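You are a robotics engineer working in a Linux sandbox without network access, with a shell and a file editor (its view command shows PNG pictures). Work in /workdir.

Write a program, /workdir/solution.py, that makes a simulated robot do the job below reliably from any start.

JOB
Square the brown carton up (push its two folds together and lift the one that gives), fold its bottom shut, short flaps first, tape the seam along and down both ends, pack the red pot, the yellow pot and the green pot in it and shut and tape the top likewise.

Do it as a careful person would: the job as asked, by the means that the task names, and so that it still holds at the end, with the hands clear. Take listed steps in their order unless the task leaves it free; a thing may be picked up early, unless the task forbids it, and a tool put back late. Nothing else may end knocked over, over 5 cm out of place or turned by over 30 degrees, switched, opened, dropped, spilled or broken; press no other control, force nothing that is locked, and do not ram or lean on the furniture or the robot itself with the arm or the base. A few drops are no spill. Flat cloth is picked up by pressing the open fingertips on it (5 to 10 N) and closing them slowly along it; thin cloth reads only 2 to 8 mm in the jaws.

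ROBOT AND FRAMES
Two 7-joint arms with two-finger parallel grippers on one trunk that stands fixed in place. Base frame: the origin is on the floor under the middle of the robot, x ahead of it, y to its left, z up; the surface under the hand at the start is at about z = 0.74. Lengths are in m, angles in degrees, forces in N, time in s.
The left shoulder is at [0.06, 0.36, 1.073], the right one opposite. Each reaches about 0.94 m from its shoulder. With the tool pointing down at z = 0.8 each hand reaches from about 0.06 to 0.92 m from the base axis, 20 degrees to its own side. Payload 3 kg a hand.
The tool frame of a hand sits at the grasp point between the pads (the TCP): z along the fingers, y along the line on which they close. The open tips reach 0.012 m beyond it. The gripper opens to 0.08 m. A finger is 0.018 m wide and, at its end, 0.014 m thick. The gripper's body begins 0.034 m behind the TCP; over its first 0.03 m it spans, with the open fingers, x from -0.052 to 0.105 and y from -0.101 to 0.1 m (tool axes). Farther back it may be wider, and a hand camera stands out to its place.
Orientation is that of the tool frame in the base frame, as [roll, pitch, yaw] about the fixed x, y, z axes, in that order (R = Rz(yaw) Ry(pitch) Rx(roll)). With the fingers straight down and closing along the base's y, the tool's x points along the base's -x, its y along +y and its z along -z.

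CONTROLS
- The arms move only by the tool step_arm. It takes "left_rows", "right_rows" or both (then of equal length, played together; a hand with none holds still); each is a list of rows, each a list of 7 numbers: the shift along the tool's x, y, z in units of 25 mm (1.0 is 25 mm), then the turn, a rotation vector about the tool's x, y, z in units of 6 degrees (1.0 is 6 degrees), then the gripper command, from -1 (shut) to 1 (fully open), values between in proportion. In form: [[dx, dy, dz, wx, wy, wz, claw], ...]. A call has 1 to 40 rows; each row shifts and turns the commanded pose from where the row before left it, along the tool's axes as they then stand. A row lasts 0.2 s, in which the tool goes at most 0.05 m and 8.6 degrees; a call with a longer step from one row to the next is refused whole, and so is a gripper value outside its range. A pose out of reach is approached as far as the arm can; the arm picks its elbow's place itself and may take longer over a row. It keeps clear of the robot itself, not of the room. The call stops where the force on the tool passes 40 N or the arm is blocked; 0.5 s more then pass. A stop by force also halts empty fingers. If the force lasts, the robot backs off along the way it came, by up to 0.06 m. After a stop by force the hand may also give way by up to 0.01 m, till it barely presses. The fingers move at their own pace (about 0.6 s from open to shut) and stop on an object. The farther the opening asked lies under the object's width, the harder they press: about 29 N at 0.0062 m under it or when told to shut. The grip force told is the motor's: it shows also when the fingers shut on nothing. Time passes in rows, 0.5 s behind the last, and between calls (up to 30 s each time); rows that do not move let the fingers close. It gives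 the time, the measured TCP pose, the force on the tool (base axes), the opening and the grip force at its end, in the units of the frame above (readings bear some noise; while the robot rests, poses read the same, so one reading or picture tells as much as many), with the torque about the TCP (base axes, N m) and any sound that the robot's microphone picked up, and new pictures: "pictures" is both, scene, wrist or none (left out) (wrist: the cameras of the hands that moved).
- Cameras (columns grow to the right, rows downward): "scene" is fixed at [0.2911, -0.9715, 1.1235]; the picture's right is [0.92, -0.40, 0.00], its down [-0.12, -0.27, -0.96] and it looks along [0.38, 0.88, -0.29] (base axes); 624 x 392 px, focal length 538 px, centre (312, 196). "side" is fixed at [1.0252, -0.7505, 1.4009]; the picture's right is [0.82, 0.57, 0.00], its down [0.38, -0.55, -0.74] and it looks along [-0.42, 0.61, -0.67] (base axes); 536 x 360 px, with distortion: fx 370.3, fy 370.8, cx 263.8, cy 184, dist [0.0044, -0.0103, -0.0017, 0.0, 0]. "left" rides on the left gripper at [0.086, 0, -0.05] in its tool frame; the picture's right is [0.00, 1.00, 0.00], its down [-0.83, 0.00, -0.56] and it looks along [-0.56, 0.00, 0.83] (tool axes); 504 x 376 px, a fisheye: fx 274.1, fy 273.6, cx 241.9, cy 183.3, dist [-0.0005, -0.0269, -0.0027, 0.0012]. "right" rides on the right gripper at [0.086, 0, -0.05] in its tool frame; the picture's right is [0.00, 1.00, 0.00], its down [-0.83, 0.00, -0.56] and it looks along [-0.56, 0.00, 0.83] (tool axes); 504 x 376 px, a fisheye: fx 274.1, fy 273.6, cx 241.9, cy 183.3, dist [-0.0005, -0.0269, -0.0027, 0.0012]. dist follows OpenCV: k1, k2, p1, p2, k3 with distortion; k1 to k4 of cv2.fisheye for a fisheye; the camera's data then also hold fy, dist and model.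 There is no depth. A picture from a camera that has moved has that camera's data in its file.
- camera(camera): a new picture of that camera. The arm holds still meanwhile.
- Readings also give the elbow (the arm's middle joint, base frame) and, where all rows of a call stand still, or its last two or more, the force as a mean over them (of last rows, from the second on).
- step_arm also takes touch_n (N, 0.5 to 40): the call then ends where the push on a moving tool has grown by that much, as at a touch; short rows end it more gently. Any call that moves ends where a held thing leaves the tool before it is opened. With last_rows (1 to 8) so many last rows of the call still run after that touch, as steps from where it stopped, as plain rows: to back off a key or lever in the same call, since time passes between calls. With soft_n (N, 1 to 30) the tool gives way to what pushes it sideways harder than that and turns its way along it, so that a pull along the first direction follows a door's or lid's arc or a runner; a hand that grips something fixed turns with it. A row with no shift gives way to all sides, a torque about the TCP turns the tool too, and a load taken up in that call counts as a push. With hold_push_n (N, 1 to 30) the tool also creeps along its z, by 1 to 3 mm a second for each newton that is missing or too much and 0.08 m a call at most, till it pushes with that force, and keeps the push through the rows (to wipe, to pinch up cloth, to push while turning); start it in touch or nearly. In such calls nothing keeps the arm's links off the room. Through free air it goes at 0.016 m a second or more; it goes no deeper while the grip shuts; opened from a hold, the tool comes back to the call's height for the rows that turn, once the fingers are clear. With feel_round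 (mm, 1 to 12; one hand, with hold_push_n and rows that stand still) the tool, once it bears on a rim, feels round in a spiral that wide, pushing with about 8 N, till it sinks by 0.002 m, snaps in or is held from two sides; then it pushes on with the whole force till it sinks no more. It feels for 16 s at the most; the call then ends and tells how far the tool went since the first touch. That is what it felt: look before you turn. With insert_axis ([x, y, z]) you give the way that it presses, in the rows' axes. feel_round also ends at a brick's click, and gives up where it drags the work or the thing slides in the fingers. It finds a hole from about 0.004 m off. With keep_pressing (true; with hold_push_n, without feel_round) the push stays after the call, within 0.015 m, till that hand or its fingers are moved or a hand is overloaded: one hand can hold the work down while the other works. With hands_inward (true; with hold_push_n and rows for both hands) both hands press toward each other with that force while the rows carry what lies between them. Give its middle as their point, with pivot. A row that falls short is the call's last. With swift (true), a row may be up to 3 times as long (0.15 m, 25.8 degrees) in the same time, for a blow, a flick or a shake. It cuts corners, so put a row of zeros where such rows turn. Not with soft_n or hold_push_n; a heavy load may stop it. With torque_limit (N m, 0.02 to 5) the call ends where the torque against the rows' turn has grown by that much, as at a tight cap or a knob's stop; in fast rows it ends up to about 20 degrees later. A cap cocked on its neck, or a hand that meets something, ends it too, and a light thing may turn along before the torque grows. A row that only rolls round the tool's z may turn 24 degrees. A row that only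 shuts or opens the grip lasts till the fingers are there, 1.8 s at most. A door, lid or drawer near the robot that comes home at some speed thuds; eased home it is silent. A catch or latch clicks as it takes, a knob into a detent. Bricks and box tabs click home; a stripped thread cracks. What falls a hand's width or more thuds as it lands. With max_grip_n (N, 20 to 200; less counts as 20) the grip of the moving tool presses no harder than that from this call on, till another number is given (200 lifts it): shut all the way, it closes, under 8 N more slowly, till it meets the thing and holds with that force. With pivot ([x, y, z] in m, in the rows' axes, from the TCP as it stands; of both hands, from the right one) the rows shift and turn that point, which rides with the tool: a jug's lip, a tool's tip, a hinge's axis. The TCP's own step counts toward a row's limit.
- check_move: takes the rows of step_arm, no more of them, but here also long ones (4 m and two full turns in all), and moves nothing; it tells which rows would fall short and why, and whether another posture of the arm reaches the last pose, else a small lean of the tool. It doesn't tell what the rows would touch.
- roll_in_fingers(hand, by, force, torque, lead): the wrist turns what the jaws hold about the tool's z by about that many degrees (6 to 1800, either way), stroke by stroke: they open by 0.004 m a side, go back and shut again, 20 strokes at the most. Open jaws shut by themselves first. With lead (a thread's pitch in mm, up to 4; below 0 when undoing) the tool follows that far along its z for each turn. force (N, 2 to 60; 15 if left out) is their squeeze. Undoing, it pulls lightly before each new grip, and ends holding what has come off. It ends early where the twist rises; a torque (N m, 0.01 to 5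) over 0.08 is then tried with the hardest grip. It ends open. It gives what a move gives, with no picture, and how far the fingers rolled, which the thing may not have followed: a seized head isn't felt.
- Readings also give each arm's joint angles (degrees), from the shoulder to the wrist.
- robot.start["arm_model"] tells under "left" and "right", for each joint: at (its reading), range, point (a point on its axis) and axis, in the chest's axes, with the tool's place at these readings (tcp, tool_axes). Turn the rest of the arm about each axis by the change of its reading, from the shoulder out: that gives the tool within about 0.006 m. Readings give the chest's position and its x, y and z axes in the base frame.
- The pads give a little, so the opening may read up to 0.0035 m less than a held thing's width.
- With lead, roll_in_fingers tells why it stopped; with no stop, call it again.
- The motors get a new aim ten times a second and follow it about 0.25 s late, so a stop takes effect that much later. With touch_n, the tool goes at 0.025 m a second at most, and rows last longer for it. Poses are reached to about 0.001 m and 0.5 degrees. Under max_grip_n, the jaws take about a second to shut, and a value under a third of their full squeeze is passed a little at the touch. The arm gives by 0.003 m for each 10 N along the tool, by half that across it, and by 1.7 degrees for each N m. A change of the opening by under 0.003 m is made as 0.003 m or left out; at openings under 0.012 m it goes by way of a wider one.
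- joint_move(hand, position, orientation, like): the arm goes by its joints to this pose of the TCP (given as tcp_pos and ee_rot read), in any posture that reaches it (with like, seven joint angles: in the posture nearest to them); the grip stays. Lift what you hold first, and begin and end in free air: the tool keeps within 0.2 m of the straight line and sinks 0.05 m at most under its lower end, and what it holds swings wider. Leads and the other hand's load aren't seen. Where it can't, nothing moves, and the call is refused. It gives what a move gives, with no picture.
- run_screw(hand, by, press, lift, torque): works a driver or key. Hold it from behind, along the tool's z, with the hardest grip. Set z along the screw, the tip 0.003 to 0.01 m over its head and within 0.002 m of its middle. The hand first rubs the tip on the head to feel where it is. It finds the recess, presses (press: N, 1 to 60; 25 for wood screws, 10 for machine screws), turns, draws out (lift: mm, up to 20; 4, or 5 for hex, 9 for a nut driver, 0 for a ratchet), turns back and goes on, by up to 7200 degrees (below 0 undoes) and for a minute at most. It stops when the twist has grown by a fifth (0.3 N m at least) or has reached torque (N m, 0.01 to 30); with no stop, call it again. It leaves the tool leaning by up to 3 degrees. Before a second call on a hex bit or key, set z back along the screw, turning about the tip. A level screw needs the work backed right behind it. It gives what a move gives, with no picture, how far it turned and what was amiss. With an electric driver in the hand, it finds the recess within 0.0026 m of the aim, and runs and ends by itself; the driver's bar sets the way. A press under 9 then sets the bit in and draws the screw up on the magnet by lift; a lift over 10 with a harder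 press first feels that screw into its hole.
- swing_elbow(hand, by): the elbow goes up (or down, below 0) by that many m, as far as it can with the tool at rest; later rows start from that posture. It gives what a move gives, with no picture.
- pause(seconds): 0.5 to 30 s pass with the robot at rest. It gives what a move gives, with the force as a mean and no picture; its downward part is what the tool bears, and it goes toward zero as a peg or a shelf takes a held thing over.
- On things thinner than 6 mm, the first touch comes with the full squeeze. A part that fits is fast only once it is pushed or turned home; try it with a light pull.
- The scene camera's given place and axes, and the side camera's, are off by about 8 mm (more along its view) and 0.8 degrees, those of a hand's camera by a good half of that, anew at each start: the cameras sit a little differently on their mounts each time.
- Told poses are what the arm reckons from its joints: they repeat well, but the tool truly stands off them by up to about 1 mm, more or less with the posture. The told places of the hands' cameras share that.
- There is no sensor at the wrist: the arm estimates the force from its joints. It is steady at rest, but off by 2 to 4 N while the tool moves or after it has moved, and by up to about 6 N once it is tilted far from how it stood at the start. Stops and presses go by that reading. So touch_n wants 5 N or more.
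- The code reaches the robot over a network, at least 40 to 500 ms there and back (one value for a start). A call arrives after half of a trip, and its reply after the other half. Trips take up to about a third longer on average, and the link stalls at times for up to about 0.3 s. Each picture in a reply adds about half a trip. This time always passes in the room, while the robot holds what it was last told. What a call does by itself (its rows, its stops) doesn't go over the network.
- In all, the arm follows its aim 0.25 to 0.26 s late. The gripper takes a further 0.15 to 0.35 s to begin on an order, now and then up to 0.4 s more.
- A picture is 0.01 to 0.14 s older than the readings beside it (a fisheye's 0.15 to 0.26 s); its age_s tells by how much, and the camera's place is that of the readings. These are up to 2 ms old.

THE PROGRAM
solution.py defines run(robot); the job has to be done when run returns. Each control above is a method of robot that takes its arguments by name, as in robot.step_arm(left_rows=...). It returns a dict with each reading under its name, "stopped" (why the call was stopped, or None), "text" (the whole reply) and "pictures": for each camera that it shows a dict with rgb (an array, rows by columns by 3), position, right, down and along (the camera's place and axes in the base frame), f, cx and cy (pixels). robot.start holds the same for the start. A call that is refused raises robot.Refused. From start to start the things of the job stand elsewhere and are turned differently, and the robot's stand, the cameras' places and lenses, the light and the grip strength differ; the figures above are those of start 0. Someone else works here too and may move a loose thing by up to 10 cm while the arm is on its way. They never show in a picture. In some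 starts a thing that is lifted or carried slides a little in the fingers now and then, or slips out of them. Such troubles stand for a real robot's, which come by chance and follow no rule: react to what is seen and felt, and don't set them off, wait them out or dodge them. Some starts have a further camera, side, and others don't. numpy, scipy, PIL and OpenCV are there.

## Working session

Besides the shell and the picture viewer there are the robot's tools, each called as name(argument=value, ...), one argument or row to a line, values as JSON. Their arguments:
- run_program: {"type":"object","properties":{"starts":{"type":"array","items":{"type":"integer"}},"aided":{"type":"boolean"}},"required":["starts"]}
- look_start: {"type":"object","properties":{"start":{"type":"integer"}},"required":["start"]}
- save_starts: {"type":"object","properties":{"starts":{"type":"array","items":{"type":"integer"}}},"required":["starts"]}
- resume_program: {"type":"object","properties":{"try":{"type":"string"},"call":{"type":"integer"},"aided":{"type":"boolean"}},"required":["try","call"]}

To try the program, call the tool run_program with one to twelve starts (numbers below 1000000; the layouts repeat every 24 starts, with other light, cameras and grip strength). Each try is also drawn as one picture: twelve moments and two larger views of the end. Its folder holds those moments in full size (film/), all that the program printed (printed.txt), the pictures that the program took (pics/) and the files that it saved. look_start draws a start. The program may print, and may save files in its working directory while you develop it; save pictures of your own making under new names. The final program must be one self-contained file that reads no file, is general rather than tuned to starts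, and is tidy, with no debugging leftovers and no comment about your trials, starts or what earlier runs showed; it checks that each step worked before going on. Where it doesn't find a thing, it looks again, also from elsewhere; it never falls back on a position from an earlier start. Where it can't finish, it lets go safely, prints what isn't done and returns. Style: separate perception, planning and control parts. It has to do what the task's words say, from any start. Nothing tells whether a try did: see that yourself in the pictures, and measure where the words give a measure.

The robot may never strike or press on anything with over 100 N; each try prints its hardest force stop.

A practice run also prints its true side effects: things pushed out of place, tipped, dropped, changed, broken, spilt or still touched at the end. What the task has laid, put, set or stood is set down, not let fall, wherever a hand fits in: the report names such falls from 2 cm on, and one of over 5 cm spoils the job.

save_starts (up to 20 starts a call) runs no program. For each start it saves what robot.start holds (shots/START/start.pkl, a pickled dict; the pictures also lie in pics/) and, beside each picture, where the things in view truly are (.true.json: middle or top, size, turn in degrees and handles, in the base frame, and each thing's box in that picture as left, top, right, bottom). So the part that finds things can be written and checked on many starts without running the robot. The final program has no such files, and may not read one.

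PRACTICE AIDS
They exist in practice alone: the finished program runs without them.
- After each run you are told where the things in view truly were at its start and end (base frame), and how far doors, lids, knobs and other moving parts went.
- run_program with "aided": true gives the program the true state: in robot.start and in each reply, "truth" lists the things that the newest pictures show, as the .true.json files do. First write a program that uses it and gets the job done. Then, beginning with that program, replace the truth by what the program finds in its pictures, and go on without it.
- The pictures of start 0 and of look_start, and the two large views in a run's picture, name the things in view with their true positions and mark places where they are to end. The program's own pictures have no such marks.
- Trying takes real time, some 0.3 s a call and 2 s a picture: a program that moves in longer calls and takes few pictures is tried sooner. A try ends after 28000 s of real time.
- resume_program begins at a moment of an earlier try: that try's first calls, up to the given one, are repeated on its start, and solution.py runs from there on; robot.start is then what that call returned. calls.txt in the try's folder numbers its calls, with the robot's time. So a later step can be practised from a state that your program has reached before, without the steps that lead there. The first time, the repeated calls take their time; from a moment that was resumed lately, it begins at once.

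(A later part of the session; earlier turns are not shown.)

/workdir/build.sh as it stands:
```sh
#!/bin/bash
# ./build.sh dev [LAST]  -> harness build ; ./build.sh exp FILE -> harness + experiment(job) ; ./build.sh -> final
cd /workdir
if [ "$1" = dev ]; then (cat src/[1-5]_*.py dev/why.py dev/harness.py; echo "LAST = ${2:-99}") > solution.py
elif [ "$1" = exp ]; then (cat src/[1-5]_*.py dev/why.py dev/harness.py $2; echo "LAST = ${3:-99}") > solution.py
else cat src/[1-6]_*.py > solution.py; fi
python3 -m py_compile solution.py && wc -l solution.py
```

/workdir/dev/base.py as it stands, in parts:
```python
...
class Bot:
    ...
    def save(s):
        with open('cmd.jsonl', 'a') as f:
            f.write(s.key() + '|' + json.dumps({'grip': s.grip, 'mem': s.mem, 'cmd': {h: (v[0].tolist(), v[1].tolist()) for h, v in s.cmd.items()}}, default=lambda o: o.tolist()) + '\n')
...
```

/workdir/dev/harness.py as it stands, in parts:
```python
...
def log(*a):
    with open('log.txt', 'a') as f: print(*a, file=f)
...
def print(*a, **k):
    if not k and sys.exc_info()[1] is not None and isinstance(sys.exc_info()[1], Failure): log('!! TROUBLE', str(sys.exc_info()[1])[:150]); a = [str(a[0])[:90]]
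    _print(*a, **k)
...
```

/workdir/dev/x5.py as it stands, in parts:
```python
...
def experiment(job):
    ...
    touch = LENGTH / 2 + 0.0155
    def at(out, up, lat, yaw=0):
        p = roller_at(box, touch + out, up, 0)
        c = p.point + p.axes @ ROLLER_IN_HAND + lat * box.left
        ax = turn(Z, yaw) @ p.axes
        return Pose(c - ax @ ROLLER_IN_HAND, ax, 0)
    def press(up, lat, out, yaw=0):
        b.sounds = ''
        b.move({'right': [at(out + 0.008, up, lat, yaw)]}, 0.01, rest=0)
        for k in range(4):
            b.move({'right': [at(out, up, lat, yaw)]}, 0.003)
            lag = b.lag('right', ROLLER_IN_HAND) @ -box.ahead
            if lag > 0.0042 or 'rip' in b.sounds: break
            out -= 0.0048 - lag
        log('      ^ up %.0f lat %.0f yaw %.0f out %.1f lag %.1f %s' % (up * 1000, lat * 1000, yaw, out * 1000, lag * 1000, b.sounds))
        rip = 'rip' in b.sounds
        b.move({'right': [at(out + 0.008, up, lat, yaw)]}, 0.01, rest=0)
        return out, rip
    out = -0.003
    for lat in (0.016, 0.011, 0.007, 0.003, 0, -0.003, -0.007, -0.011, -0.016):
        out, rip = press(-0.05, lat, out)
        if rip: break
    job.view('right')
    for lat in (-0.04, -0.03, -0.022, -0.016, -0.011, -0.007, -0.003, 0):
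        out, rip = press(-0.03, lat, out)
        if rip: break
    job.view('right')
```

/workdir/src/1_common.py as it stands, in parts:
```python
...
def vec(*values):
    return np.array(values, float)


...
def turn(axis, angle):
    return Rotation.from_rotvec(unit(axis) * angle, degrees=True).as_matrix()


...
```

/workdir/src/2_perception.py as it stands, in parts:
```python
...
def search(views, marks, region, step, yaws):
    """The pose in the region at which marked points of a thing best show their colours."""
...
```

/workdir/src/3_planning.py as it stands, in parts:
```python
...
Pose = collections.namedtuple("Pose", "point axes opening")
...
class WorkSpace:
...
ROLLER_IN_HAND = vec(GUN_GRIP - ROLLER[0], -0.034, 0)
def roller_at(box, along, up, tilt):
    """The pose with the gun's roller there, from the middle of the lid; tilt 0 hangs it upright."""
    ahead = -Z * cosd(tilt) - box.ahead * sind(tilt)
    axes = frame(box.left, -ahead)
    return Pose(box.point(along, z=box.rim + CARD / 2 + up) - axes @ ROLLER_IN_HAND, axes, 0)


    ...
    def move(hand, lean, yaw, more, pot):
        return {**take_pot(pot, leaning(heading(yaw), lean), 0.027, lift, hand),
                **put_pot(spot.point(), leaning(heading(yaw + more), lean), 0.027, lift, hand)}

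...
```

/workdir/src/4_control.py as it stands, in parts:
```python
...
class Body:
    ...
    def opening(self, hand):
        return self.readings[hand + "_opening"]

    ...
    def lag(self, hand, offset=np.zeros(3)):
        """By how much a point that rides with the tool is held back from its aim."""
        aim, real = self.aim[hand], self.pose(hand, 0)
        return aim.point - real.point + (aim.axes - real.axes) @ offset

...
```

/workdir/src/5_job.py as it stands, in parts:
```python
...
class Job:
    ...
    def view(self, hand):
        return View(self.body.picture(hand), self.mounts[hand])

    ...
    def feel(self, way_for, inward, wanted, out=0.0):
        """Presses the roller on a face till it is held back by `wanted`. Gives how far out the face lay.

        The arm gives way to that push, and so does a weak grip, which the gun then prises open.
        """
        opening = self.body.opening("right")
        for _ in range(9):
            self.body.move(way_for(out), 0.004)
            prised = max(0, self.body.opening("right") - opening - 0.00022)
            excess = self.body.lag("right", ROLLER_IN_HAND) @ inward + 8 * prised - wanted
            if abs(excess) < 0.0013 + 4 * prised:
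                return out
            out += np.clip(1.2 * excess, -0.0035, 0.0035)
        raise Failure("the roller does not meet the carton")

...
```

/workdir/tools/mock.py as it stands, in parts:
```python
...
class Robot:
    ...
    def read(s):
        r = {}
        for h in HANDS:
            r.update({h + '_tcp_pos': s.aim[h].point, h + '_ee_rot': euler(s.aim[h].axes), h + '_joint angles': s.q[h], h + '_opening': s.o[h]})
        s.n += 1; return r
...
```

resume_program(
  try="065_start41",
  call=199,
  aided=true,
)

```text
start 41: the program ran to its end; ended at 383 s after 78 calls; force stops 0; side effects: mail carton back bottom is still touched; mail carton front bottom is still touched; mail gun is still touched; picture: runs/075_start41/film.png
truly, at the start (base frame, m): brown carton middle [0.671, -0.167, 0.742], turned -92.0 degrees; red pot middle [0.55, 0.119, 0.76], turned -1.0 degrees; brown carton inside top [0.626, -0.165, 0.818], turned -92.0 degrees; yellow pot middle [0.502, -0.014, 0.76], turned 105.0 degrees; green pot middle [0.699, 0.071, 0.76], turned -85.0 degrees; brown carton back bottom flap middle [0.576, -0.313, 0.751], turned to 0.0 degrees (shut 90.0, open 0.0); brown carton right bottom flap middle [0.578, -0.348, 0.744], turned to -0.0 degrees (shut 90.0, open 0.0); brown carton front bottom flap middle [0.582, -0.163, 0.742], turned to 0.0 degrees (shut 90.0, open 0.0); brown carton back wall middle [0.665, -0.316, 0.751], turned to 178.0 degrees (shut 90.0, open 0.0); brown carton right wall middle [0.663, -0.352, 0.744], turned to 2.0 degrees (shut 90.0, open 0.0); brown carton left bottom flap middle [0.588, -0.128, 0.748], turned to 0.0 degrees (shut 90.0, open 0.0); brown carton left wall middle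 [0.672, -0.132, 0.748], turned to 2.0 degrees (shut 90.0, open 0.0); brown carton back top flap middle [0.754, -0.32, 0.751], turned to 0.0 degrees (shut 90.0, open 0.0); brown carton right top flap middle [0.748, -0.355, 0.744], turned to -0.0 degrees (shut 90.0, open 0.0); brown carton front top flap middle [0.76, -0.17, 0.742], turned to 0.0 degrees (shut 90.0, open 0.0); brown carton left top flap middle [0.757, -0.135, 0.748], turned to 0.0 degrees (shut 90.0, open 0.0)
truly, at the end (base frame, m): brown carton middle [0.645, 0.011, 0.866], turned 157.0 degrees; red pot middle [0.566, 0.215, 0.76], turned -1.0 degrees; brown carton inside top [0.615, -0.06, 0.911], turned 157.0 degrees; yellow pot middle [0.476, 0.259, 0.76], turned 105.0 degrees; green pot middle [0.776, 0.139, 0.76], turned -85.0 degrees; brown carton right bottom flap middle [0.544, -0.031, 0.913], turned to 90.0 degrees (shut 90.0, open 0.0); red tape gun middle [0.763, -0.135, 1.028], turned -10.0 degrees; brown carton right wall middle [0.509, -0.015, 0.866], turned to 87.4 degrees (shut 90.0, open 0.0); brown carton back bottom flap middle [0.594, -0.093, 0.917], turned to 90.3 degrees (shut 90.0, open 0.0); brown carton front bottom flap middle [0.63, -0.025, 0.917], turned to 90.3 degrees (shut 90.0, open 0.0); brown carton back wall middle [0.579, -0.128, 0.866], turned to 92.6 degrees (shut 90.0, open 0.0); brown carton right top flap middle [0.509, -0.015, 0.781], turned to -0.0 degrees (shut 90.0, open 0.0); brown carton left bottom flap middle [0.68, -0.086, 0.913], turned to 90.0 degrees (shut 90.0, open 0.0); brown carton back top flap middle [0.579, -0.127, 0.778], turned to 1.4 degrees (shut 90.0, open 0.0); brown carton front top flap middle [0.645, 0.01, 0.778], turned to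 0.6 degrees (shut 90.0, open 0.0); brown carton left wall middle [0.715, -0.103, 0.866], turned to 87.4 degrees (shut 90.0, open 0.0)
truly, parts that move: brown carton back bottom flap turns from 90 (shut) to 0 (open) degrees: 0 at the start, 0 to 90.3 on the way, 90.3 at the end; brown carton right bottom flap turns from 90 (shut) to 0 (open) degrees: -0 at the start, -0 to 90 on the way, 90 at the end; brown carton front bottom flap turns from 90 (shut) to 0 (open) degrees: 0 at the start, 0 to 90.3 on the way, 90.3 at the end; brown carton back wall turns from 90 (shut) to 0 (open) degrees: 178 at the start, 92.6 to 178 on the way, 92.6 at the end; brown carton right wall turns from 90 (shut) to 0 (open) degrees: 2 at the start, 2 to 87.4 on the way, 87.4 at the end; brown carton left bottom flap turns from 90 (shut) to 0 (open) degrees: 0 at the start, 0 to 90 on the way, 90 at the end; brown carton left wall turns from 90 (shut) to 0 (open) degrees: 2 at the start, 2 to 87.4 on the way, 87.4 at the end; brown carton back top flap turns from 90 (shut) to 0 (open) degrees: 0 at the start, 0 to 1.6 on the way, 1.4 at the end
```

```bash
cd /workdir && grep -E "\^|sag|INHAND|width|TROUBLE|Error" runs/075_start41/log.txt | cut -c1-170
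```

```text
 INHAND red ta [-29.  17.   0.] tilt 0 #216 cam r #217 320s ["lift"], 0.025) r lag[0.1 -0.4 -0.2] F[0 0 -5] o22.0 roller[-0.  -0.8  0.3]  
    handle_width 147.0
 INHAND red ta [-30.  17.   0.] tilt 1 #218 cam r    handle_width 147.0
 INHAND red ta [-29.  17.   0.] tilt 91 #222 cam r    handle_width 151.0
   sag 0.813553031399638
      ^ up -50 lat 16 yaw 0 out -3.0 lag 4.3 
      ^ up -50 lat 11 yaw 0 out -3.9 lag 4.8 
      ^ up -50 lat 7 yaw 0 out -4.8 lag 4.8 
      ^ up -50 lat 3 yaw 0 out -5.5 lag 4.4 
      ^ up -50 lat 0 yaw 0 out -5.5 lag 4.4 
      ^ up -50 lat -3 yaw 0 out -5.5 lag 4.7 
      ^ up -50 lat -7 yaw 0 out -5.5 lag 4.2 
      ^ up -50 lat -11 yaw 0 out -6.3 lag 4.3 
      ^ up -50 lat -16 yaw 0 out -6.3 lag 4.8 
 INHAND red ta [-31.  17.   1.] tilt 91 #255 cam r #256 362s  r lag[0.9 -0.3 0.2] F[0 -2 -6] o22.0 roller[ 0.9 -0.4  0.2]  
      ^ up -30 lat -40 yaw 0 out -6.3 lag 4.3 
      ^ up -30 lat -30 yaw 0 out -7.0 lag 4.4 
      ^ up -30 lat -22 yaw 0 out -7.0 lag 4.8 
      ^ up -30 lat -16 yaw 0 out -12.3 lag 3.8 
      ^ up -30 lat -11 yaw 0 out -15.0 lag 4.2 rip
 INHAND red ta [-32.  19.   1.] tilt 91 #277 cam r
```

```bash
cd /workdir && for s in 26 28 29 31 34 36 38 39 41 42; do echo "--- $s"; awk '/== 7 /,/== 8 /' runs/063_start$s/log.txt | grep -E "grip\(hand, 0|\"ready\"|way_for|\"rise\"|INHAND red ta.*tilt (8|9)" | head -7 | sed -E 's/ #[0-9]+ [0-9]+s//; s/way_for\(out\), 0.004\)//; s/r lag\[[^]]*\] F\[[^]]*\]//' | cut -c1-110; done
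```

```text
--- 26
 #186 cam r ov0.99 grip(hand, 0)  o22.0   G44
 INHAND red ta [-31.  18.  -1.] tilt 90 #201 cam r    handle_width 134.0
 lay_tape(box)["ready"], 0.02)  o22.0 roller[0.6 0.3 0.3]  
   o22.0 roller[-6.5  4.7  0.6] rip 
 lay_tape(box, far)["rise"], 0.005, rest  o22.0 roller[ 0.2  0.2 -0.2] rip, rip 
   o22.0 roller[-0.2 -0.9 -7. ]  
   o22.0 roller[ 6.8 -3.5  1.2] rip 
--- 28
 #211 cam r ov0.99 grip(hand, 0)  o21.8   G38
 INHAND red ta [-31.  17.   0.] tilt 90 #225 cam r    handle_width 150.0
 lay_tape(box)["ready"], 0.02)  o21.8 roller[ 0.4 -0.3 -0.2]  
   o21.8 roller[-7.7  4.7  0.8] rip 
   o21.8 roller[-5.3  3.4  1.1]  
 lay_tape(box, far)["rise"], 0.005, rest  o21.8 roller[-0.2  0.1 -0.2] rip, rip 
   o21.8 roller[-0.8 -0.1 -7.1]  
--- 29
 #208 cam r ov0.99 grip(hand, 0)  o21.8   G43
 INHAND red ta [-31.  18.  -0.] tilt 90 #222 cam r    handle_width 154.0
 lay_tape(box)["ready"], 0.02)  o21.8 roller[-0.1  0.6  0.2]  
   o21.8 roller[-7.3  4.4  0.4] rip 
   o21.8 roller[-5.7  4.   0.4]  
 lay_tape(box, far)["rise"], 0.005, rest  o21.8 roller[0.4 0.2 0.7] rip, rip 
   o21.8 roller[-0.3 -0.  -7. ]  
--- 31
 #191 cam r ov0.99 grip(hand, 0)  o21.8   G36
 INHAND red ta [-30.  18.  -1.] tilt 90 #204 cam r    handle_width 142.0
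 lay_tape(box)["ready"], 0.02)  o21.8 roller[ 0.8  0.3 -0.1]  
   o21.8 roller[-6.4  4.7  0.7] rip 
 lay_tape(box, far)["rise"], 0.005, rest  o21.8 roller[ 0.8 -0.2 -0. ] rip, rip 
   o21.8 roller[-0.4 -0.3 -6.4]  
   o21.8 roller[ 5.1 -2.   0.6] rip 
--- 34
 #208 cam r ov0.99 grip(hand, 0)  o22.0   G21
 INHAND red ta [-29.  17.   2.] tilt 92 #221 cam r    handle_width 135.0
 lay_tape(box)["ready"], 0.02)  o22.0 roller[ 0.1  0.1 -0.2]  
   o22.0 roller[-4.4  3.1  0.3]  
   o22.4 roller[-4.6  3.2  0.8]  
 lay_tape(box, far)["rise"], 0.005, rest  o22.0 roller[ 0.2  0.2 -0.3]  
   o22.0 roller[-1.  -0.9 -5.9] rip 
--- 36
 #186 cam r ov0.98 grip(hand, 0)  o22.0   G43
 INHAND red ta [-30.  17.   0.] tilt 90 #199 cam r    handle_width 133.0
 lay_tape(box)["ready"], 0.02)  o22.0 roller[ 0.4  0.2 -0.2]  
   o22.0 roller[-6.7  4.6 -0.2] rip 
 lay_tape(box, far)["rise"], 0.005, rest  o22.0 roller[ 0.9 -0.5  0.2] rip, rip 
   o22.0 roller[-0.5 -0.2 -6.8]  
   o22.0 roller[ 7.9 -4.   2. ] rip 
--- 38
 #169 cam r ov0.99 grip(hand, 0)  o22.0   G44
 INHAND red ta [-30.  17.   0.] tilt 90 #184 cam r    handle_width 133.0
 lay_tape(box)["ready"], 0.02)  o22.0 roller[ 1.5  0.4 -0.4]  
   o22.0 roller[-7.5  4.6  0.2] rip 
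   o22.0 roller[-5.5  4.  -0. ]  
 lay_tape(box, far)["rise"], 0.005, rest  o22.0 roller[ 1.  -0.1  0.3] rip, rip 
   o22.0 roller[-0.2 -1.  -6.6]  
--- 39
 #205 cam r ov0.99 grip(hand, 0)  o22.1   G23
 INHAND red ta [-31.  18.   1.] tilt 91 #220 cam r    handle_width 140.0
 lay_tape(box)["ready"], 0.02)  o22.1 roller[ 0.9  0.4 -0.3]  
   o22.3 roller[-4.3  3.9  0.6] rip 
 lay_tape(box, far)["rise"], 0.005, rest  o22.1 roller[ 0.7 -0.4 -0. ] rip, rip 
   o21.8 roller[-0.6 -0.4 -6.8] rip 
   o21.8 roller[ 1.3 -0.2  0. ]  
--- 41
 #208 cam r ov1.00 grip(hand, 0)  o22.0   G21
 INHAND red ta [-30.  17.   1.] tilt 92 #222 cam r    handle_width 159.0
 lay_tape(box)["ready"], 0.02)  o22.0 roller[ 0.9 -0.3 -0.7]  
   o22.4 roller[-3.9  2.9  0.4]  
   o22.6 roller[-3.8  3.3  0.1]  
   o22.8 roller[-4.6  3.5  0.9]  
 lay_tape(box, far)["rise"], 0.005, rest  o22.0 roller[ 1.  -0.3  0.2]  
--- 42
 #215 cam r ov0.99 grip(hand, 0)  o21.8   G36
 INHAND red ta [-30.  17.   0.] tilt 90 #228 cam r    handle_width 120.0
 lay_tape(box)["ready"], 0.02)  o21.8 roller[1.  0.1 0.2]  
   o21.8 roller[-6.4  4.7  0.6] rip 
 lay_tape(box, far)["rise"], 0.005, rest  o21.8 roller[ 0.1 -0.3  0.1] rip, rip 
   o21.8 roller[-0.8 -0.4 -6. ]  
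   o21.8 roller[ 1.9  0.2 -0.6]  
```

```bash
cd /workdir && tail -42 runs/075_start41/log.txt | cut -c1-130 | grep -v "\^" | awk 'NR>8'; ls runs/075_start41/pics
```

```text
 #252 359s  r lag[-0.2 0.0 0.8] F[1 -3 -5] o22.0 roller[-0.2  0.   0.8]  
 #253 360s  r lag[-0.6 1.8 0.7] F[4 -4 -6] o22.0 roller[-3.9  3.1  1.4]  
 #254 361s  r lag[0.5 -0.7 0.4] F[-1 -3 -6] o22.0 roller[ 0.5 -0.7  0.4]  
 INHAND red ta [-31.  17.   1.] tilt 91 #255 cam r #256 362s  r lag[0.9 -0.3 0.2] F[0 -2 -6] o22.0 roller[ 0.9 -0.4  0.2]  
 #257 364s  r lag[-0.2 1.4 -0.6] F[2 -3 -6] o22.0 roller[-3.5  2.6  0.1]  
 #258 364s  r lag[1.3 -0.3 0.5] F[-2 -2 -5] o22.0 roller[ 1.3 -0.4  0.5]  
 #259 365s  r lag[0.6 -0.0 1.1] F[-1 -3 -6] o22.0 roller[ 0.6 -0.1  1.1]  
 #260 367s  r lag[0.1 1.5 0.1] F[3 -3 -6] o22.0 roller[-3.2  2.8  0.8]  
 #261 368s  r lag[-0.2 1.7 0.6] F[4 -4 -5] o22.0 roller[-3.5  3.   1.3]  
 #262 369s  r lag[1.0 -0.4 0.5] F[-2 -2 -4] o22.0 roller[ 1.  -0.5  0.5]  
 #263 370s  r lag[1.0 0.4 0.1] F[-1 -2 -5] o22.0 roller[1.  0.3 0.1]  
 #264 371s  r lag[-0.5 1.9 0.8] F[4 -4 -5] o22.0 roller[-3.9  3.1  1.5]  
 #265 372s  r lag[1.2 -0.6 1.2] F[-0 -3 -5] o22.0 roller[ 1.2 -0.6  1.2]  
 #266 373s  r lag[1.7 -0.6 -0.9] F[-0 -3 -6] o22.0 roller[ 1.1 -0.4 -0.8]  
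 #267 374s  r lag[0.6 0.2 -0.1] F[4 -5 -5] o22.4 roller[-2.6  1.6  0.6]  
 #268 376s  r lag[0.0 0.4 -0.2] F[4 -5 -5] o22.4 roller[-3.2  1.9  0.5]  
 #269 376s  r lag[0.6 1.0 -0.2] F[4 -5 -5] o22.4 roller[-2.8  2.3  0.5]  
 #270 377s  r lag[0.4 0.7 -0.8] F[4 -6 -6] o22.6 roller[-3.1  2.4 -0.1]  
 #271 378s  r lag[1.3 0.0 -0.4] F[1 -4 -6] o22.4 roller[ 0.3  0.5 -0.2]  
 #272 379s  r lag[1.0 -0.1 -1.1] F[0 -4 -5] o22.4 roller[-0.6  0.6 -0.8]  
 #273 380s  r lag[0.6 0.5 -0.6] F[4 -5 -6] o22.8 roller[-2.7  1.9  0.1]  
 #274 381s  r lag[0.2 0.8 -0.1] F[4 -5 -6] o22.8 roller[-3.   2.3  0.6]  
 #275 382s  r lag[-0.1 0.5 0.1] F[4 -5 -5] o23.0 roller[-3.6  2.3  0.8] rip 
 #276 383s  r lag[1.2 0.3 -0.7] F[1 -3 -5] o22.6 roller[-0.1  0.9 -0.4]  
 INHAND red ta [-32.  19.   1.] tilt 91 #277 cam r
234_right.json
234_right.png
235_left.json
235_left.png
236_right.json
236_right.png
239_left.json
239_left.png
240_right.json
240_right.png
242_left.json
242_left.png
243_right.json
243_right.png
247_right.json
247_right.png
250_right.json
250_right.png
252_right.json
252_right.png
254_right.json
254_right.png
258_right.json
258_right.png
293_right.json
293_right.png
316_right.json
316_right.png
```

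```bash
cd /workdir && ls runs/075_start41/film | head -20; python3 - <<'EOF'
from PIL import Image
ims=[Image.open('/workdir/runs/075_start41/pics/%s.png'%n).convert('RGB') for n in ('247_right','316_right')]
W=Image.new('RGB',(1512,564))
for i,im in enumerate(ims): W.paste(im.resize((756,564),Image.BICUBIC),(756*i,0))
W.save('/workdir/v/s.png')
EOF
```

```text
00_295s.png
01_295s.png
02_315s.png
03_315s.png
04_332s.png
05_332s.png
06_350s.png
07_350s.png
08_369s.png
09_369s.png
10_383s.png
11_383s.png
```

View /workdir/v/s.png

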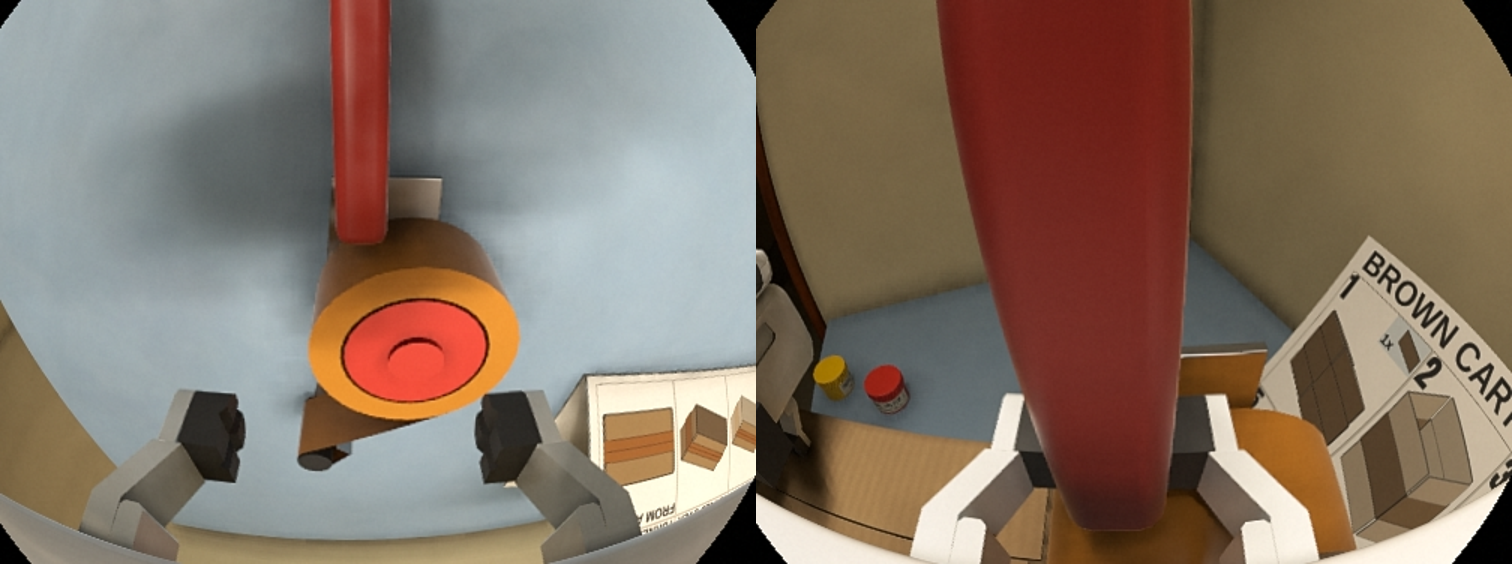

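View /workdir/runs/075_start41/film.png

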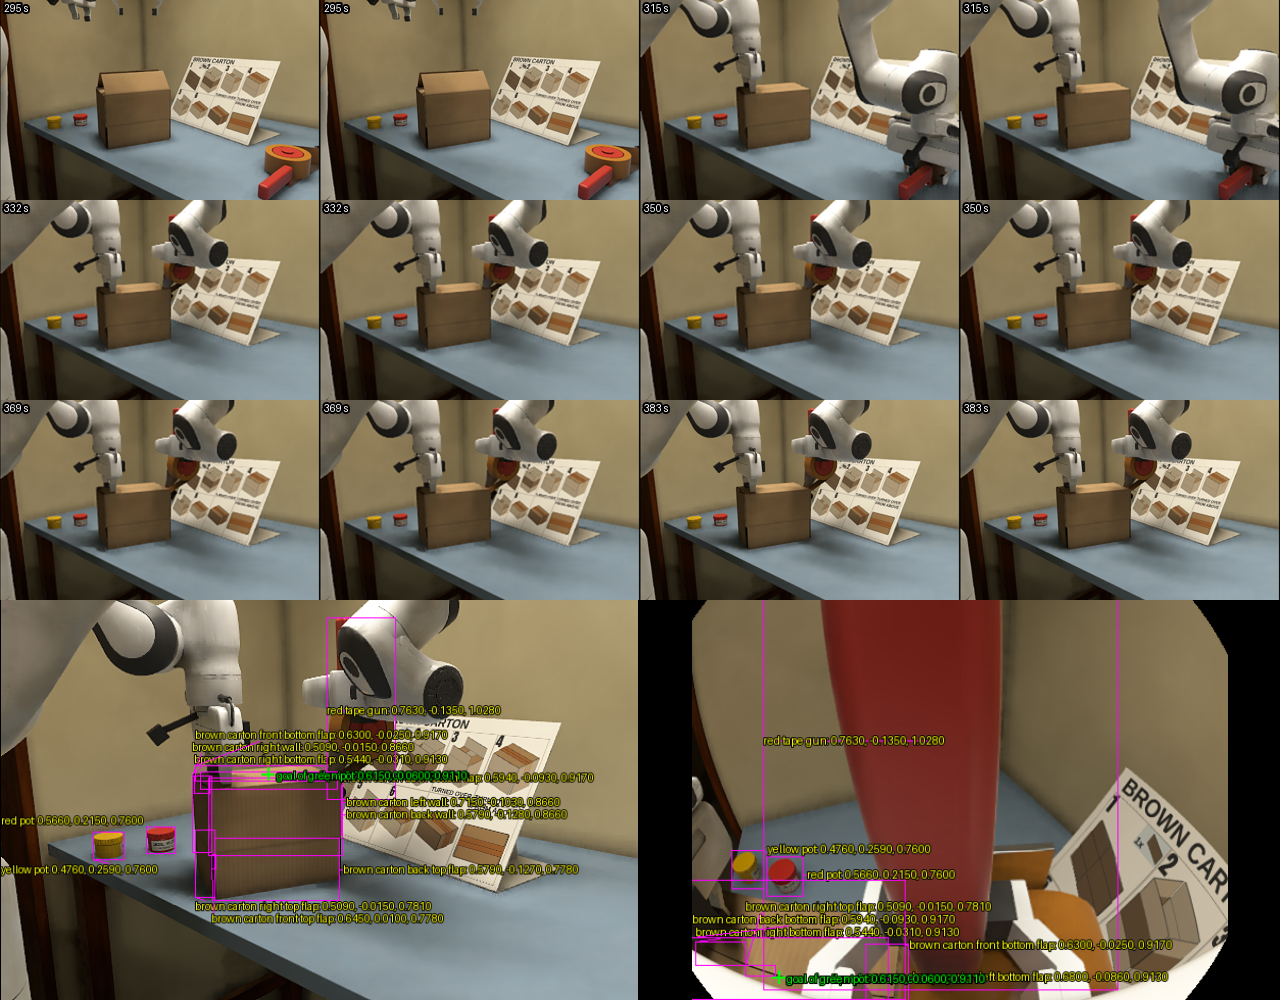

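```bash
cd /workdir && python3 - <<'EOF'
s=open('dev/x5.py').read()
s=s[:s.index("    out = -0.003\n")]
s=s.replace("def at(out, up, lat, yaw=0):\n        p = roller_at(box, touch + out, up, 0)","def at(out, up, lat, yaw=(0, 0)):\n        yaw, tilt = yaw\n        p = roller_at(box, touch + out, up, tilt)")
s=s.replace("yaw %.0f out","yaw %s out").replace("lag > 0.0042","lag > 0.0037").replace("0.0048 - lag","0.0042 - lag")
s+='''    out = -0.003
    for yaw in (0, -2.5, -5, -8, -12):
        out, rip = press(-0.05, 0, out + 0.001, (yaw, 0))
        if rip: break
    out = -0.003
    for tilt in (0, -3, -6, -10, 3, 6):
        out, rip = press(-0.03, 0, out + 0.001, (0, tilt))
        if rip: break
    out = -0.003
    for yaw in (8, 4, 0, -2.5, -5):
        out, rip = press(-0.01, 0, out + 0.001, (yaw, 0))
        if rip: break
    job.view('right')
'''
open('dev/x5.py','w').write(s)
EOF
./build.sh exp dev/x5.py
```

```text
2182 solution.py
```

resume_program(
  try="075_start41",
  call=199,
  aided=true,
)

```text
start 41: the program ran to its end; ended at 393 s after 88 calls; force stops 0; side effects: mail carton back bottom is still touched; mail carton front bottom is still touched; mail gun is still touched; picture: runs/076_start41/film.png
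truly, at the start (base frame, m): brown carton middle [0.671, -0.167, 0.742], turned -92.0 degrees; red pot middle [0.55, 0.119, 0.76], turned -1.0 degrees; brown carton inside top [0.626, -0.165, 0.818], turned -92.0 degrees; yellow pot middle [0.502, -0.014, 0.76], turned 105.0 degrees; green pot middle [0.699, 0.071, 0.76], turned -85.0 degrees; brown carton back bottom flap middle [0.576, -0.313, 0.751], turned to 0.0 degrees (shut 90.0, open 0.0); brown carton right bottom flap middle [0.578, -0.348, 0.744], turned to -0.0 degrees (shut 90.0, open 0.0); brown carton front bottom flap middle [0.582, -0.163, 0.742], turned to 0.0 degrees (shut 90.0, open 0.0); brown carton back wall middle [0.665, -0.316, 0.751], turned to 178.0 degrees (shut 90.0, open 0.0); brown carton right wall middle [0.663, -0.352, 0.744], turned to 2.0 degrees (shut 90.0, open 0.0); brown carton left bottom flap middle [0.588, -0.128, 0.748], turned to 0.0 degrees (shut 90.0, open 0.0); brown carton left wall middle [0.672, -0.132, 0.748], turned to 2.0 degrees (shut 90.0, open 0.0); brown carton back top flap middle [0.754, -0.32, 0.751], turned to 0.0 degrees (shut 90.0, open 0.0); brown carton right top flap middle [0.748, -0.355, 0.744], turned to -0.0 degrees (shut 90.0, open 0.0); brown carton front top flap middle [0.76, -0.17, 0.742], turned to 0.0 degrees (shut 90.0, open 0.0); brown carton left top flap middle [0.757, -0.135, 0.748], turned to 0.0 degrees (shut 90.0, open 0.0)
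truly, at the end (base frame, m): brown carton middle [0.645, 0.011, 0.866], turned 157.0 degrees; red pot middle [0.566, 0.215, 0.76], turned -1.0 degrees; brown carton inside top [0.615, -0.06, 0.911], turned 157.0 degrees; yellow pot middle [0.476, 0.259, 0.76], turned 105.0 degrees; green pot middle [0.776, 0.139, 0.76], turned -85.0 degrees; brown carton right bottom flap middle [0.544, -0.031, 0.913], turned to 90.0 degrees (shut 90.0, open 0.0); red tape gun middle [0.773, -0.13, 1.048], turned 68.0 degrees; brown carton right wall middle [0.509, -0.015, 0.866], turned to 87.4 degrees (shut 90.0, open 0.0); brown carton back bottom flap middle [0.594, -0.093, 0.917], turned to 90.3 degrees (shut 90.0, open 0.0); brown carton front bottom flap middle [0.63, -0.024, 0.917], turned to 90.3 degrees (shut 90.0, open 0.0); brown carton back wall middle [0.579, -0.128, 0.866], turned to 92.6 degrees (shut 90.0, open 0.0); brown carton right top flap middle [0.509, -0.015, 0.781], turned to -0.0 degrees (shut 90.0, open 0.0); brown carton left bottom flap middle [0.681, -0.086, 0.913], turned to 90.0 degrees (shut 90.0, open 0.0); brown carton back top flap middle [0.579, -0.127, 0.778], turned to 1.1 degrees (shut 90.0, open 0.0); brown carton front top flap middle [0.645, 0.01, 0.778], turned to 0.7 degrees (shut 90.0, open 0.0); brown carton left wall middle [0.715, -0.102, 0.866], turned to 87.4 degrees (shut 90.0, open 0.0)
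truly, parts that move: brown carton back bottom flap turns from 90 (shut) to 0 (open) degrees: 0 at the start, 0 to 90.3 on the way, 90.3 at the end; brown carton right bottom flap turns from 90 (shut) to 0 (open) degrees: -0 at the start, -0 to 90 on the way, 90 at the end; brown carton front bottom flap turns from 90 (shut) to 0 (open) degrees: 0 at the start, 0 to 90.3 on the way, 90.3 at the end; brown carton back wall turns from 90 (shut) to 0 (open) degrees: 178 at the start, 92.6 to 178 on the way, 92.6 at the end; brown carton right wall turns from 90 (shut) to 0 (open) degrees: 2 at the start, 2 to 87.4 on the way, 87.4 at the end; brown carton left bottom flap turns from 90 (shut) to 0 (open) degrees: 0 at the start, 0 to 90 on the way, 90 at the end; brown carton left wall turns from 90 (shut) to 0 (open) degrees: 2 at the start, 2 to 87.4 on the way, 87.4 at the end; brown carton back top flap turns from 90 (shut) to 0 (open) degrees: 0 at the start, 0 to 1.6 on the way, 1.1 at the end
```

```bash
cd /workdir && grep -E "\^|sag|INHAND|width|TROUBLE|Error" runs/076_start41/log.txt | cut -c1-170
```

```text
 INHAND red ta [-30.  18.   1.] tilt 0 #216 cam r #217 320s ["lift"], 0.025) r lag[0.5 0.7 0.0] F[1 1 -4] o22.0 roller[0.4 0.1 0.5]  
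    handle_width 144.0
 INHAND red ta [-29.  17.   1.] tilt 1 #218 cam r    handle_width 144.0
 INHAND red ta [-30.  17.   2.] tilt 91 #222 cam r    handle_width 151.0
   sag 1.438379916331023
      ^ up -50 lat 0 yaw (0, 0) out -3.5 lag 4.0 
      ^ up -50 lat 0 yaw (-2.5, 0) out -6.3 lag 4.2 
      ^ up -50 lat 0 yaw (-5, 0) out -5.3 lag 4.4 
      ^ up -50 lat 0 yaw (-8, 0) out -4.3 lag 4.6 
      ^ up -50 lat 0 yaw (-12, 0) out -3.3 lag 4.2 
      ^ up -30 lat 0 yaw (0, 0) out -3.4 lag 3.7 
      ^ up -30 lat 0 yaw (0, -3) out -3.7 lag 4.0 
      ^ up -30 lat 0 yaw (0, -6) out -3.5 lag 4.0 
      ^ up -30 lat 0 yaw (0, -10) out -3.5 lag 4.0 
      ^ up -30 lat 0 yaw (0, 3) out -3.4 lag 3.7 
      ^ up -30 lat 0 yaw (0, 6) out -3.4 lag 4.0 
      ^ up -10 lat 0 yaw (8, 0) out -2.0 lag 4.4 
      ^ up -10 lat 0 yaw (4, 0) out -2.5 lag 3.8 
      ^ up -10 lat 0 yaw (0, 0) out -3.6 lag 3.8 
      ^ up -10 lat 0 yaw (-2.5, 0) out -6.7 lag 3.6 
      ^ up -10 lat 0 yaw (-5, 0) out -5.7 lag 3.7 
 INHAND red ta [-32.  17.   2.] tilt 91 #287 cam r
```

```bash
cd /workdir && cat > /tmp/rot.py <<'EOF'
import re,sys,numpy as np
A=np.array([np.cos(np.radians(-22)),np.sin(np.radians(-22)),0])
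def show(run,pat,lim=99):
    t=open('/workdir/runs/%s/log.txt'%run).read(); o=[]
    for m in re.finditer(r'#(\d+) \d+s (.{0,46}?) ?r lag\[([^\]]*)\] F\[([^\]]*)\] o([\d.]+) roller\[([^\]]*)\] ?([a-z, ]*)',t):
        l,F,r=[np.array(m.group(i).split(),float) for i in (3,4,6)]
        if -r@A>2.2 and re.search(pat,m.group(2)): o.append('%s:%.1f+%.1f/o%s%s'%(m.group(1),-l@A,-(r-l)@A,m.group(5),' RIP' if 'rip' in m.group(7) else ''))
    print(run,'  '.join(o[:lim]))
for r in ('074_start38','073_start38','075_start41','076_start41','065_start41','064_start41'): show(r,'',40)
for s in (26,28,34,39,41): show('063_start%d'%s,'way_for',7)
EOF
python3 /tmp/rot.py
```

```text
074_start38 191:0.4+2.1/o22.0  192:0.7+1.8/o22.0  193:1.0+1.5/o22.0  194:0.5+2.7/o22.0  195:0.8+2.7/o22.0 RIP  196:0.4+2.1/o22.0
073_start38 
075_start41 225:1.0+3.3/o22.0  228:0.6+3.3/o22.0  229:1.5+3.3/o22.0  232:0.6+3.3/o22.0  233:1.2+3.6/o22.0  236:0.5+3.5/o22.0  237:0.8+3.5/o22.0  240:0.9+3.6/o22.0  243:1.0+3.6/o22.0  246:0.6+3.6/o22.0  249:0.4+3.5/o22.0  250:0.7+3.6/o22.0  253:1.2+3.5/o22.0  257:0.7+3.5/o22.0  260:0.5+3.5/o22.0  261:0.8+3.5/o22.0  264:1.2+3.6/o22.0  267:-0.5+3.5/o22.4  268:0.1+3.5/o22.4  269:-0.2+3.6/o22.4  270:-0.1+3.9/o22.6  273:-0.4+3.6/o22.8  274:0.1+3.5/o22.8  275:0.3+3.9/o23.0 RIP
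076_start41 225:0.6+2.0/o22.0  226:1.0+2.9/o22.0  229:0.9+1.4/o22.0  230:0.6+2.3/o22.0  231:1.0+2.6/o22.0  232:1.6+2.6/o22.0  235:0.9+3.6/o22.0  238:1.9+2.7/o22.0  241:1.2+3.0/o22.0  244:0.4+2.4/o22.0  245:0.8+2.9/o22.0  248:0.5+2.5/o22.0  249:1.0+3.0/o22.0  252:0.3+3.0/o22.0  253:0.7+3.3/o22.0  256:0.8+2.4/o22.0  257:0.6+3.4/o22.0  260:0.6+2.7/o22.0  261:1.0+2.7/o22.0  264:0.8+2.4/o22.0  265:1.3+2.5/o22.0  268:1.1+3.3/o22.0  271:0.6+2.1/o22.0  272:1.1+2.7/o22.0  276:0.6+3.3/o22.0  279:0.2+2.4/o22.0  280:0.2+2.6/o22.0  281:0.7+2.9/o22.0  282:0.6+2.9/o22.2  285:1.1+2.6/o22.2
065_start41 226:2.8+3.6/o22.2  228:1.9+3.8/o22.6  231:1.7+3.8/o22.8  232:1.2+1.4/o22.6  234:2.2+2.4/o23.0  371:2.5+2.7/o22.4  373:1.7+3.0/o22.8 RIP  374:0.6+2.2/o22.6  378:0.9+2.2/o22.0 RIP  380:0.6+2.8/o22.0 RIP  465:1.6+3.2/o22.4  467:1.6+3.6/o23.0 RIP  474:0.9+3.0/o22.0 RIP
064_start41 225:1.5+3.8/o22.4  226:1.6+3.8/o22.4  227:1.6+3.8/o22.6  228:1.6+3.8/o22.6  229:2.3+3.8/o22.8  235:0.4+2.4/o22.0 RIP
063_start26 203:2.2+5.6/o22.0 RIP  426:2.1+5.3/o22.0 RIP
063_start28 227:2.9+6.0/o21.8 RIP  228:1.5+4.7/o21.8  446:2.5+5.3/o21.8 RIP
063_start34 223:1.7+3.5/o22.0  224:1.6+3.9/o22.4  307:1.3+3.8/o22.0 RIP  308:2.0+3.8/o22.4  392:1.5+3.6/o22.0  393:1.2+3.8/o22.4  394:1.2+3.8/o22.4
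063_start39 222:1.6+3.8/o22.3 RIP  499:1.6+4.2/o22.1 RIP
063_start41 224:0.8+3.9/o22.4  225:0.9+3.9/o22.6  226:1.4+4.1/o22.8  312:1.6+2.6/o22.6  313:1.8+2.8/o22.8  314:1.3+3.0/o23.2  315:1.9+3.3/o23.4
```

```bash
cd /workdir && python3 - <<'EOF'
s=open('dev/x5.py').read()
s=s[:s.index("    def press(up")]
s+='''    def bend(): return (b.lag('right', ROLLER_IN_HAND) - b.lag('right')) @ -box.ahead
    out = -0.003
    for want in (0.0022, 0.0027, 0.0032, 0.0037):
        o = []
        b.move({'right': [at(out + 0.008, -0.066, 0)]}, 0.01, rest=0)
        for up in [-0.066] * 2 + list(np.arange(-0.06, -0.039, 0.004)):
            b.sounds = ''
            b.move({'right': [at(out, up, 0)]}, 0.002)
            o.append('%.0f:%.1f/%.1f/%.1f/T%.2f%s' % (up * 1000, out * 1000, bend() * 1000, b.opening('right') * 1000, vec(*b.readings['right_wrist_torque']) @ box.left, ' RIP' if 'rip' in b.sounds else ''))
            out -= np.clip(want - bend(), -0.001, 0.001)
        log('      ^', want, *o)
        if 'RIP' in ''.join(o): break
        b.move({'right': [at(out + 0.008, up, 0)]}, 0.01, rest=0)
    o = []
    for up in np.arange(-0.036, -0.001, 0.004):
        b.sounds = ''
        b.move({'right': [at(out, up, 0)]}, 0.002)
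        o.append('%.0f:%.1f/%.1f/%.1f/T%.2f%s' % (up * 1000, out * 1000, bend() * 1000, b.opening('right') * 1000, vec(*b.readings['right_wrist_torque']) @ box.left, ' RIP' if 'rip' in b.sounds else ''))
        out -= np.clip(want - bend(), -0.001, 0.001)
    log('      ^', want, *o)
    job.view('right')
'''
open('dev/x5.py','w').write(s)
EOF
./build.sh exp dev/x5.py
```

```text
2178 solution.py
```

resume_program(
  try="076_start41",
  call=199,
  aided=true,
)

```text
start 41: the program ran to its end; ended at 393 s after 74 calls; force stops 0; side effects: mail carton back bottom is still touched; mail carton front bottom is still touched; mail gun is still touched; picture: runs/077_start41/film.png
truly, at the start (base frame, m): brown carton middle [0.671, -0.167, 0.742], turned -92.0 degrees; red pot middle [0.55, 0.119, 0.76], turned -1.0 degrees; brown carton inside top [0.626, -0.165, 0.818], turned -92.0 degrees; yellow pot middle [0.502, -0.014, 0.76], turned 105.0 degrees; green pot middle [0.699, 0.071, 0.76], turned -85.0 degrees; brown carton back bottom flap middle [0.576, -0.313, 0.751], turned to 0.0 degrees (shut 90.0, open 0.0); brown carton right bottom flap middle [0.578, -0.348, 0.744], turned to -0.0 degrees (shut 90.0, open 0.0); brown carton front bottom flap middle [0.582, -0.163, 0.742], turned to 0.0 degrees (shut 90.0, open 0.0); brown carton back wall middle [0.665, -0.316, 0.751], turned to 178.0 degrees (shut 90.0, open 0.0); brown carton right wall middle [0.663, -0.352, 0.744], turned to 2.0 degrees (shut 90.0, open 0.0); brown carton left bottom flap middle [0.588, -0.128, 0.748], turned to 0.0 degrees (shut 90.0, open 0.0); brown carton left wall middle [0.672, -0.132, 0.748], turned to 2.0 degrees (shut 90.0, open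 0.0); brown carton back top flap middle [0.754, -0.32, 0.751], turned to 0.0 degrees (shut 90.0, open 0.0); brown carton right top flap middle [0.748, -0.355, 0.744], turned to -0.0 degrees (shut 90.0, open 0.0); brown carton front top flap middle [0.76, -0.17, 0.742], turned to 0.0 degrees (shut 90.0, open 0.0); brown carton left top flap middle [0.757, -0.135, 0.748], turned to 0.0 degrees (shut 90.0, open 0.0)
truly, at the end (base frame, m): brown carton middle [0.645, 0.011, 0.866], turned 157.0 degrees; red pot middle [0.566, 0.215, 0.76], turned -1.0 degrees; brown carton inside top [0.615, -0.06, 0.911], turned 157.0 degrees; yellow pot middle [0.476, 0.259, 0.76], turned 105.0 degrees; green pot middle [0.776, 0.139, 0.76], turned -85.0 degrees; brown carton right bottom flap middle [0.544, -0.031, 0.913], turned to 90.0 degrees (shut 90.0, open 0.0); red tape gun middle [0.771, -0.125, 1.052], turned 41.0 degrees; brown carton right wall middle [0.509, -0.015, 0.866], turned to 87.4 degrees (shut 90.0, open 0.0); brown carton back bottom flap middle [0.594, -0.093, 0.917], turned to 90.3 degrees (shut 90.0, open 0.0); brown carton front bottom flap middle [0.63, -0.024, 0.917], turned to 90.3 degrees (shut 90.0, open 0.0); brown carton back wall middle [0.579, -0.128, 0.866], turned to 92.6 degrees (shut 90.0, open 0.0); brown carton right top flap middle [0.509, -0.015, 0.781], turned to -0.0 degrees (shut 90.0, open 0.0); brown carton left bottom flap middle [0.681, -0.086, 0.913], turned to 90.0 degrees (shut 90.0, open 0.0); brown carton back top flap middle [0.579, -0.127, 0.778], turned to 1.2 degrees (shut 90.0, open 0.0); brown carton front top flap middle [0.645, 0.01, 0.778], turned to 0.8 degrees (shut 90.0, open 0.0); brown carton left wall middle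 [0.715, -0.102, 0.866], turned to 87.4 degrees (shut 90.0, open 0.0)
truly, parts that move: brown carton back bottom flap turns from 90 (shut) to 0 (open) degrees: 0 at the start, 0 to 90.3 on the way, 90.3 at the end; brown carton right bottom flap turns from 90 (shut) to 0 (open) degrees: -0 at the start, -0 to 90 on the way, 90 at the end; brown carton front bottom flap turns from 90 (shut) to 0 (open) degrees: 0 at the start, 0 to 90.3 on the way, 90.3 at the end; brown carton back wall turns from 90 (shut) to 0 (open) degrees: 178 at the start, 92.6 to 178 on the way, 92.6 at the end; brown carton right wall turns from 90 (shut) to 0 (open) degrees: 2 at the start, 2 to 87.4 on the way, 87.4 at the end; brown carton left bottom flap turns from 90 (shut) to 0 (open) degrees: 0 at the start, 0 to 90 on the way, 90 at the end; brown carton left wall turns from 90 (shut) to 0 (open) degrees: 2 at the start, 2 to 87.4 on the way, 87.4 at the end; brown carton back top flap turns from 90 (shut) to 0 (open) degrees: 0 at the start, 0 to 1.6 on the way, 1.2 at the end
```

```bash
cd /workdir && grep -E "\^|sag|INHAND|width|TROUBLE|Error" runs/077_start41/log.txt | cut -c1-370
```

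```text
 INHAND red ta [-30.  18.  -0.] tilt 0 #216 cam r #217 320s ["lift"], 0.025) r lag[0.7 0.4 -0.1] F[1 1 -4] o22.0 roller[ 0.6 -0.1  0.4]  
    handle_width 148.0
 INHAND red ta [-30.  18.   2.] tilt 4 #218 cam r    handle_width 165.0
 INHAND red ta [-31.  17.   2.] tilt 94 #222 cam r    handle_width 170.5
   sag 4.2885764533168595
      ^ 0.0022 -66:-3.0/3.3/22.0/T-0.79 -66:-2.0/2.7/22.0/T-0.76 -60:-1.5/2.4/22.0/T-0.66 -56:-1.3/1.8/22.0/T-0.68 -52:-1.7/2.4/22.0/T-0.71 -48:-1.5/2.1/22.0/T-0.71 -44:-1.6/2.1/22.0/T-0.72 -40:-1.8/1.8/22.0/T-0.67
      ^ 0.0027 -66:-2.2/2.1/22.0/T-0.66 -66:-2.8/3.0/22.0/T-0.79 -60:-2.5/2.7/22.0/T-0.64 -56:-2.5/2.7/22.0/T-0.69 -52:-2.5/2.4/22.0/T-0.72 -48:-2.8/2.7/22.0/T-0.61 -44:-2.8/2.7/22.0/T-0.69 -40:-2.8/2.7/22.0/T-0.77
      ^ 0.0032 -66:-2.8/2.7/22.0/T-0.57 -66:-3.4/3.0/22.0/T-0.57 -60:-3.6/3.3/22.0/T-0.86 -56:-3.5/3.6/22.0/T-0.96 -52:-3.1/3.0/22.0/T-0.94 -48:-3.3/3.0/22.0/T-0.81 -44:-3.5/3.6/22.0/T-0.88 -40:-3.2/3.3/22.0/T-0.89
      ^ 0.0037 -66:-3.1/3.3/22.0/T-0.77 -66:-3.5/3.3/22.0/T-0.77 -60:-3.9/3.3/22.0/T-0.91 -56:-4.3/3.3/22.0/T-0.87 -52:-4.7/3.3/22.0/T-0.82 -48:-5.2/3.9/22.0/T-0.87 -44:-5.0/3.6/22.0/T-0.82 -40:-5.1/3.3/22.0/T-0.88
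      ^ 0.0037 -36:-5.5/3.6/22.0/T-0.92 -32:-5.6/3.6/22.0/T-0.98 -28:-5.7/3.3/22.0/T-0.75 -24:-6.1/3.6/22.0/T-0.98 -20:-6.3/3.3/22.0/T-0.84 -16:-6.7/3.6/22.0/T-0.99 -12:-6.8/3.6/22.0/T-0.97 -8:-6.9/3.3/22.0/T-0.94 -4:-7.3/3.6/22.0/T-0.93
 INHAND red ta [-31.  18.   2.] tilt 94 #273 cam r
```

```bash
cd /workdir && python3 - <<'EOF'
s=open('dev/x5.py').read()
s=s[:s.index("    def at(out")]
s+='''    def at(out, up, lat, tilt=0):
        p = roller_at(box, touch + out, up, tilt)
        c = p.point + p.axes @ ROLLER_IN_HAND + lat * box.left
        ax = p.axes @ turn(Y, -sag)
        return Pose(c - ax @ ROLLER_IN_HAND, ax, 0)
    def bend(): return (b.lag('right', ROLLER_IN_HAND) - b.lag('right')) @ -box.ahead
    def roll(ups, out, lat, want, tilt=0):
        o = []
        for up in ups:
            b.sounds = ''
            b.move({'right': [at(out, up, lat, tilt)]}, 0.002)
            o.append('%.0f:%.1f/%.1f/%.1f%s' % (up * 1000, out * 1000, bend() * 1000, b.opening('right') * 1000, ' RIP' if 'rip' in b.sounds else ''))
            out -= np.clip(want - bend(), -0.001, 0.001)
        log('      ^', want, lat, tilt, *o)
        return out, 'RIP' in ''.join(o)
    out = -0.002
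    for lat, want in ((-0.005, 0.0022), (-0.005, 0.0028), (-0.005, 0.0034), (0.002, 0.0034), (-0.012, 0.0034)):
        b.move({'right': [at(out + 0.008, -0.066, lat)]}, 0.01, rest=0)
        out, rip = roll([-0.066, -0.066, -0.06, -0.054, -0.048, -0.042], out, lat, want)
        if rip: break
        b.move({'right': [at(out + 0.008, -0.042, lat)]}, 0.01, rest=0)
    job.view('right')
    if rip:
        roll([-0.036, -0.03, -0.024], out, lat, 0.0022)
        roll([-0.018, -0.012, -0.006], out, lat, 0.0028)
'''
open('dev/x5.py','w').write(s)
EOF
./build.sh exp dev/x5.py
```

```text
2176 solution.py
```

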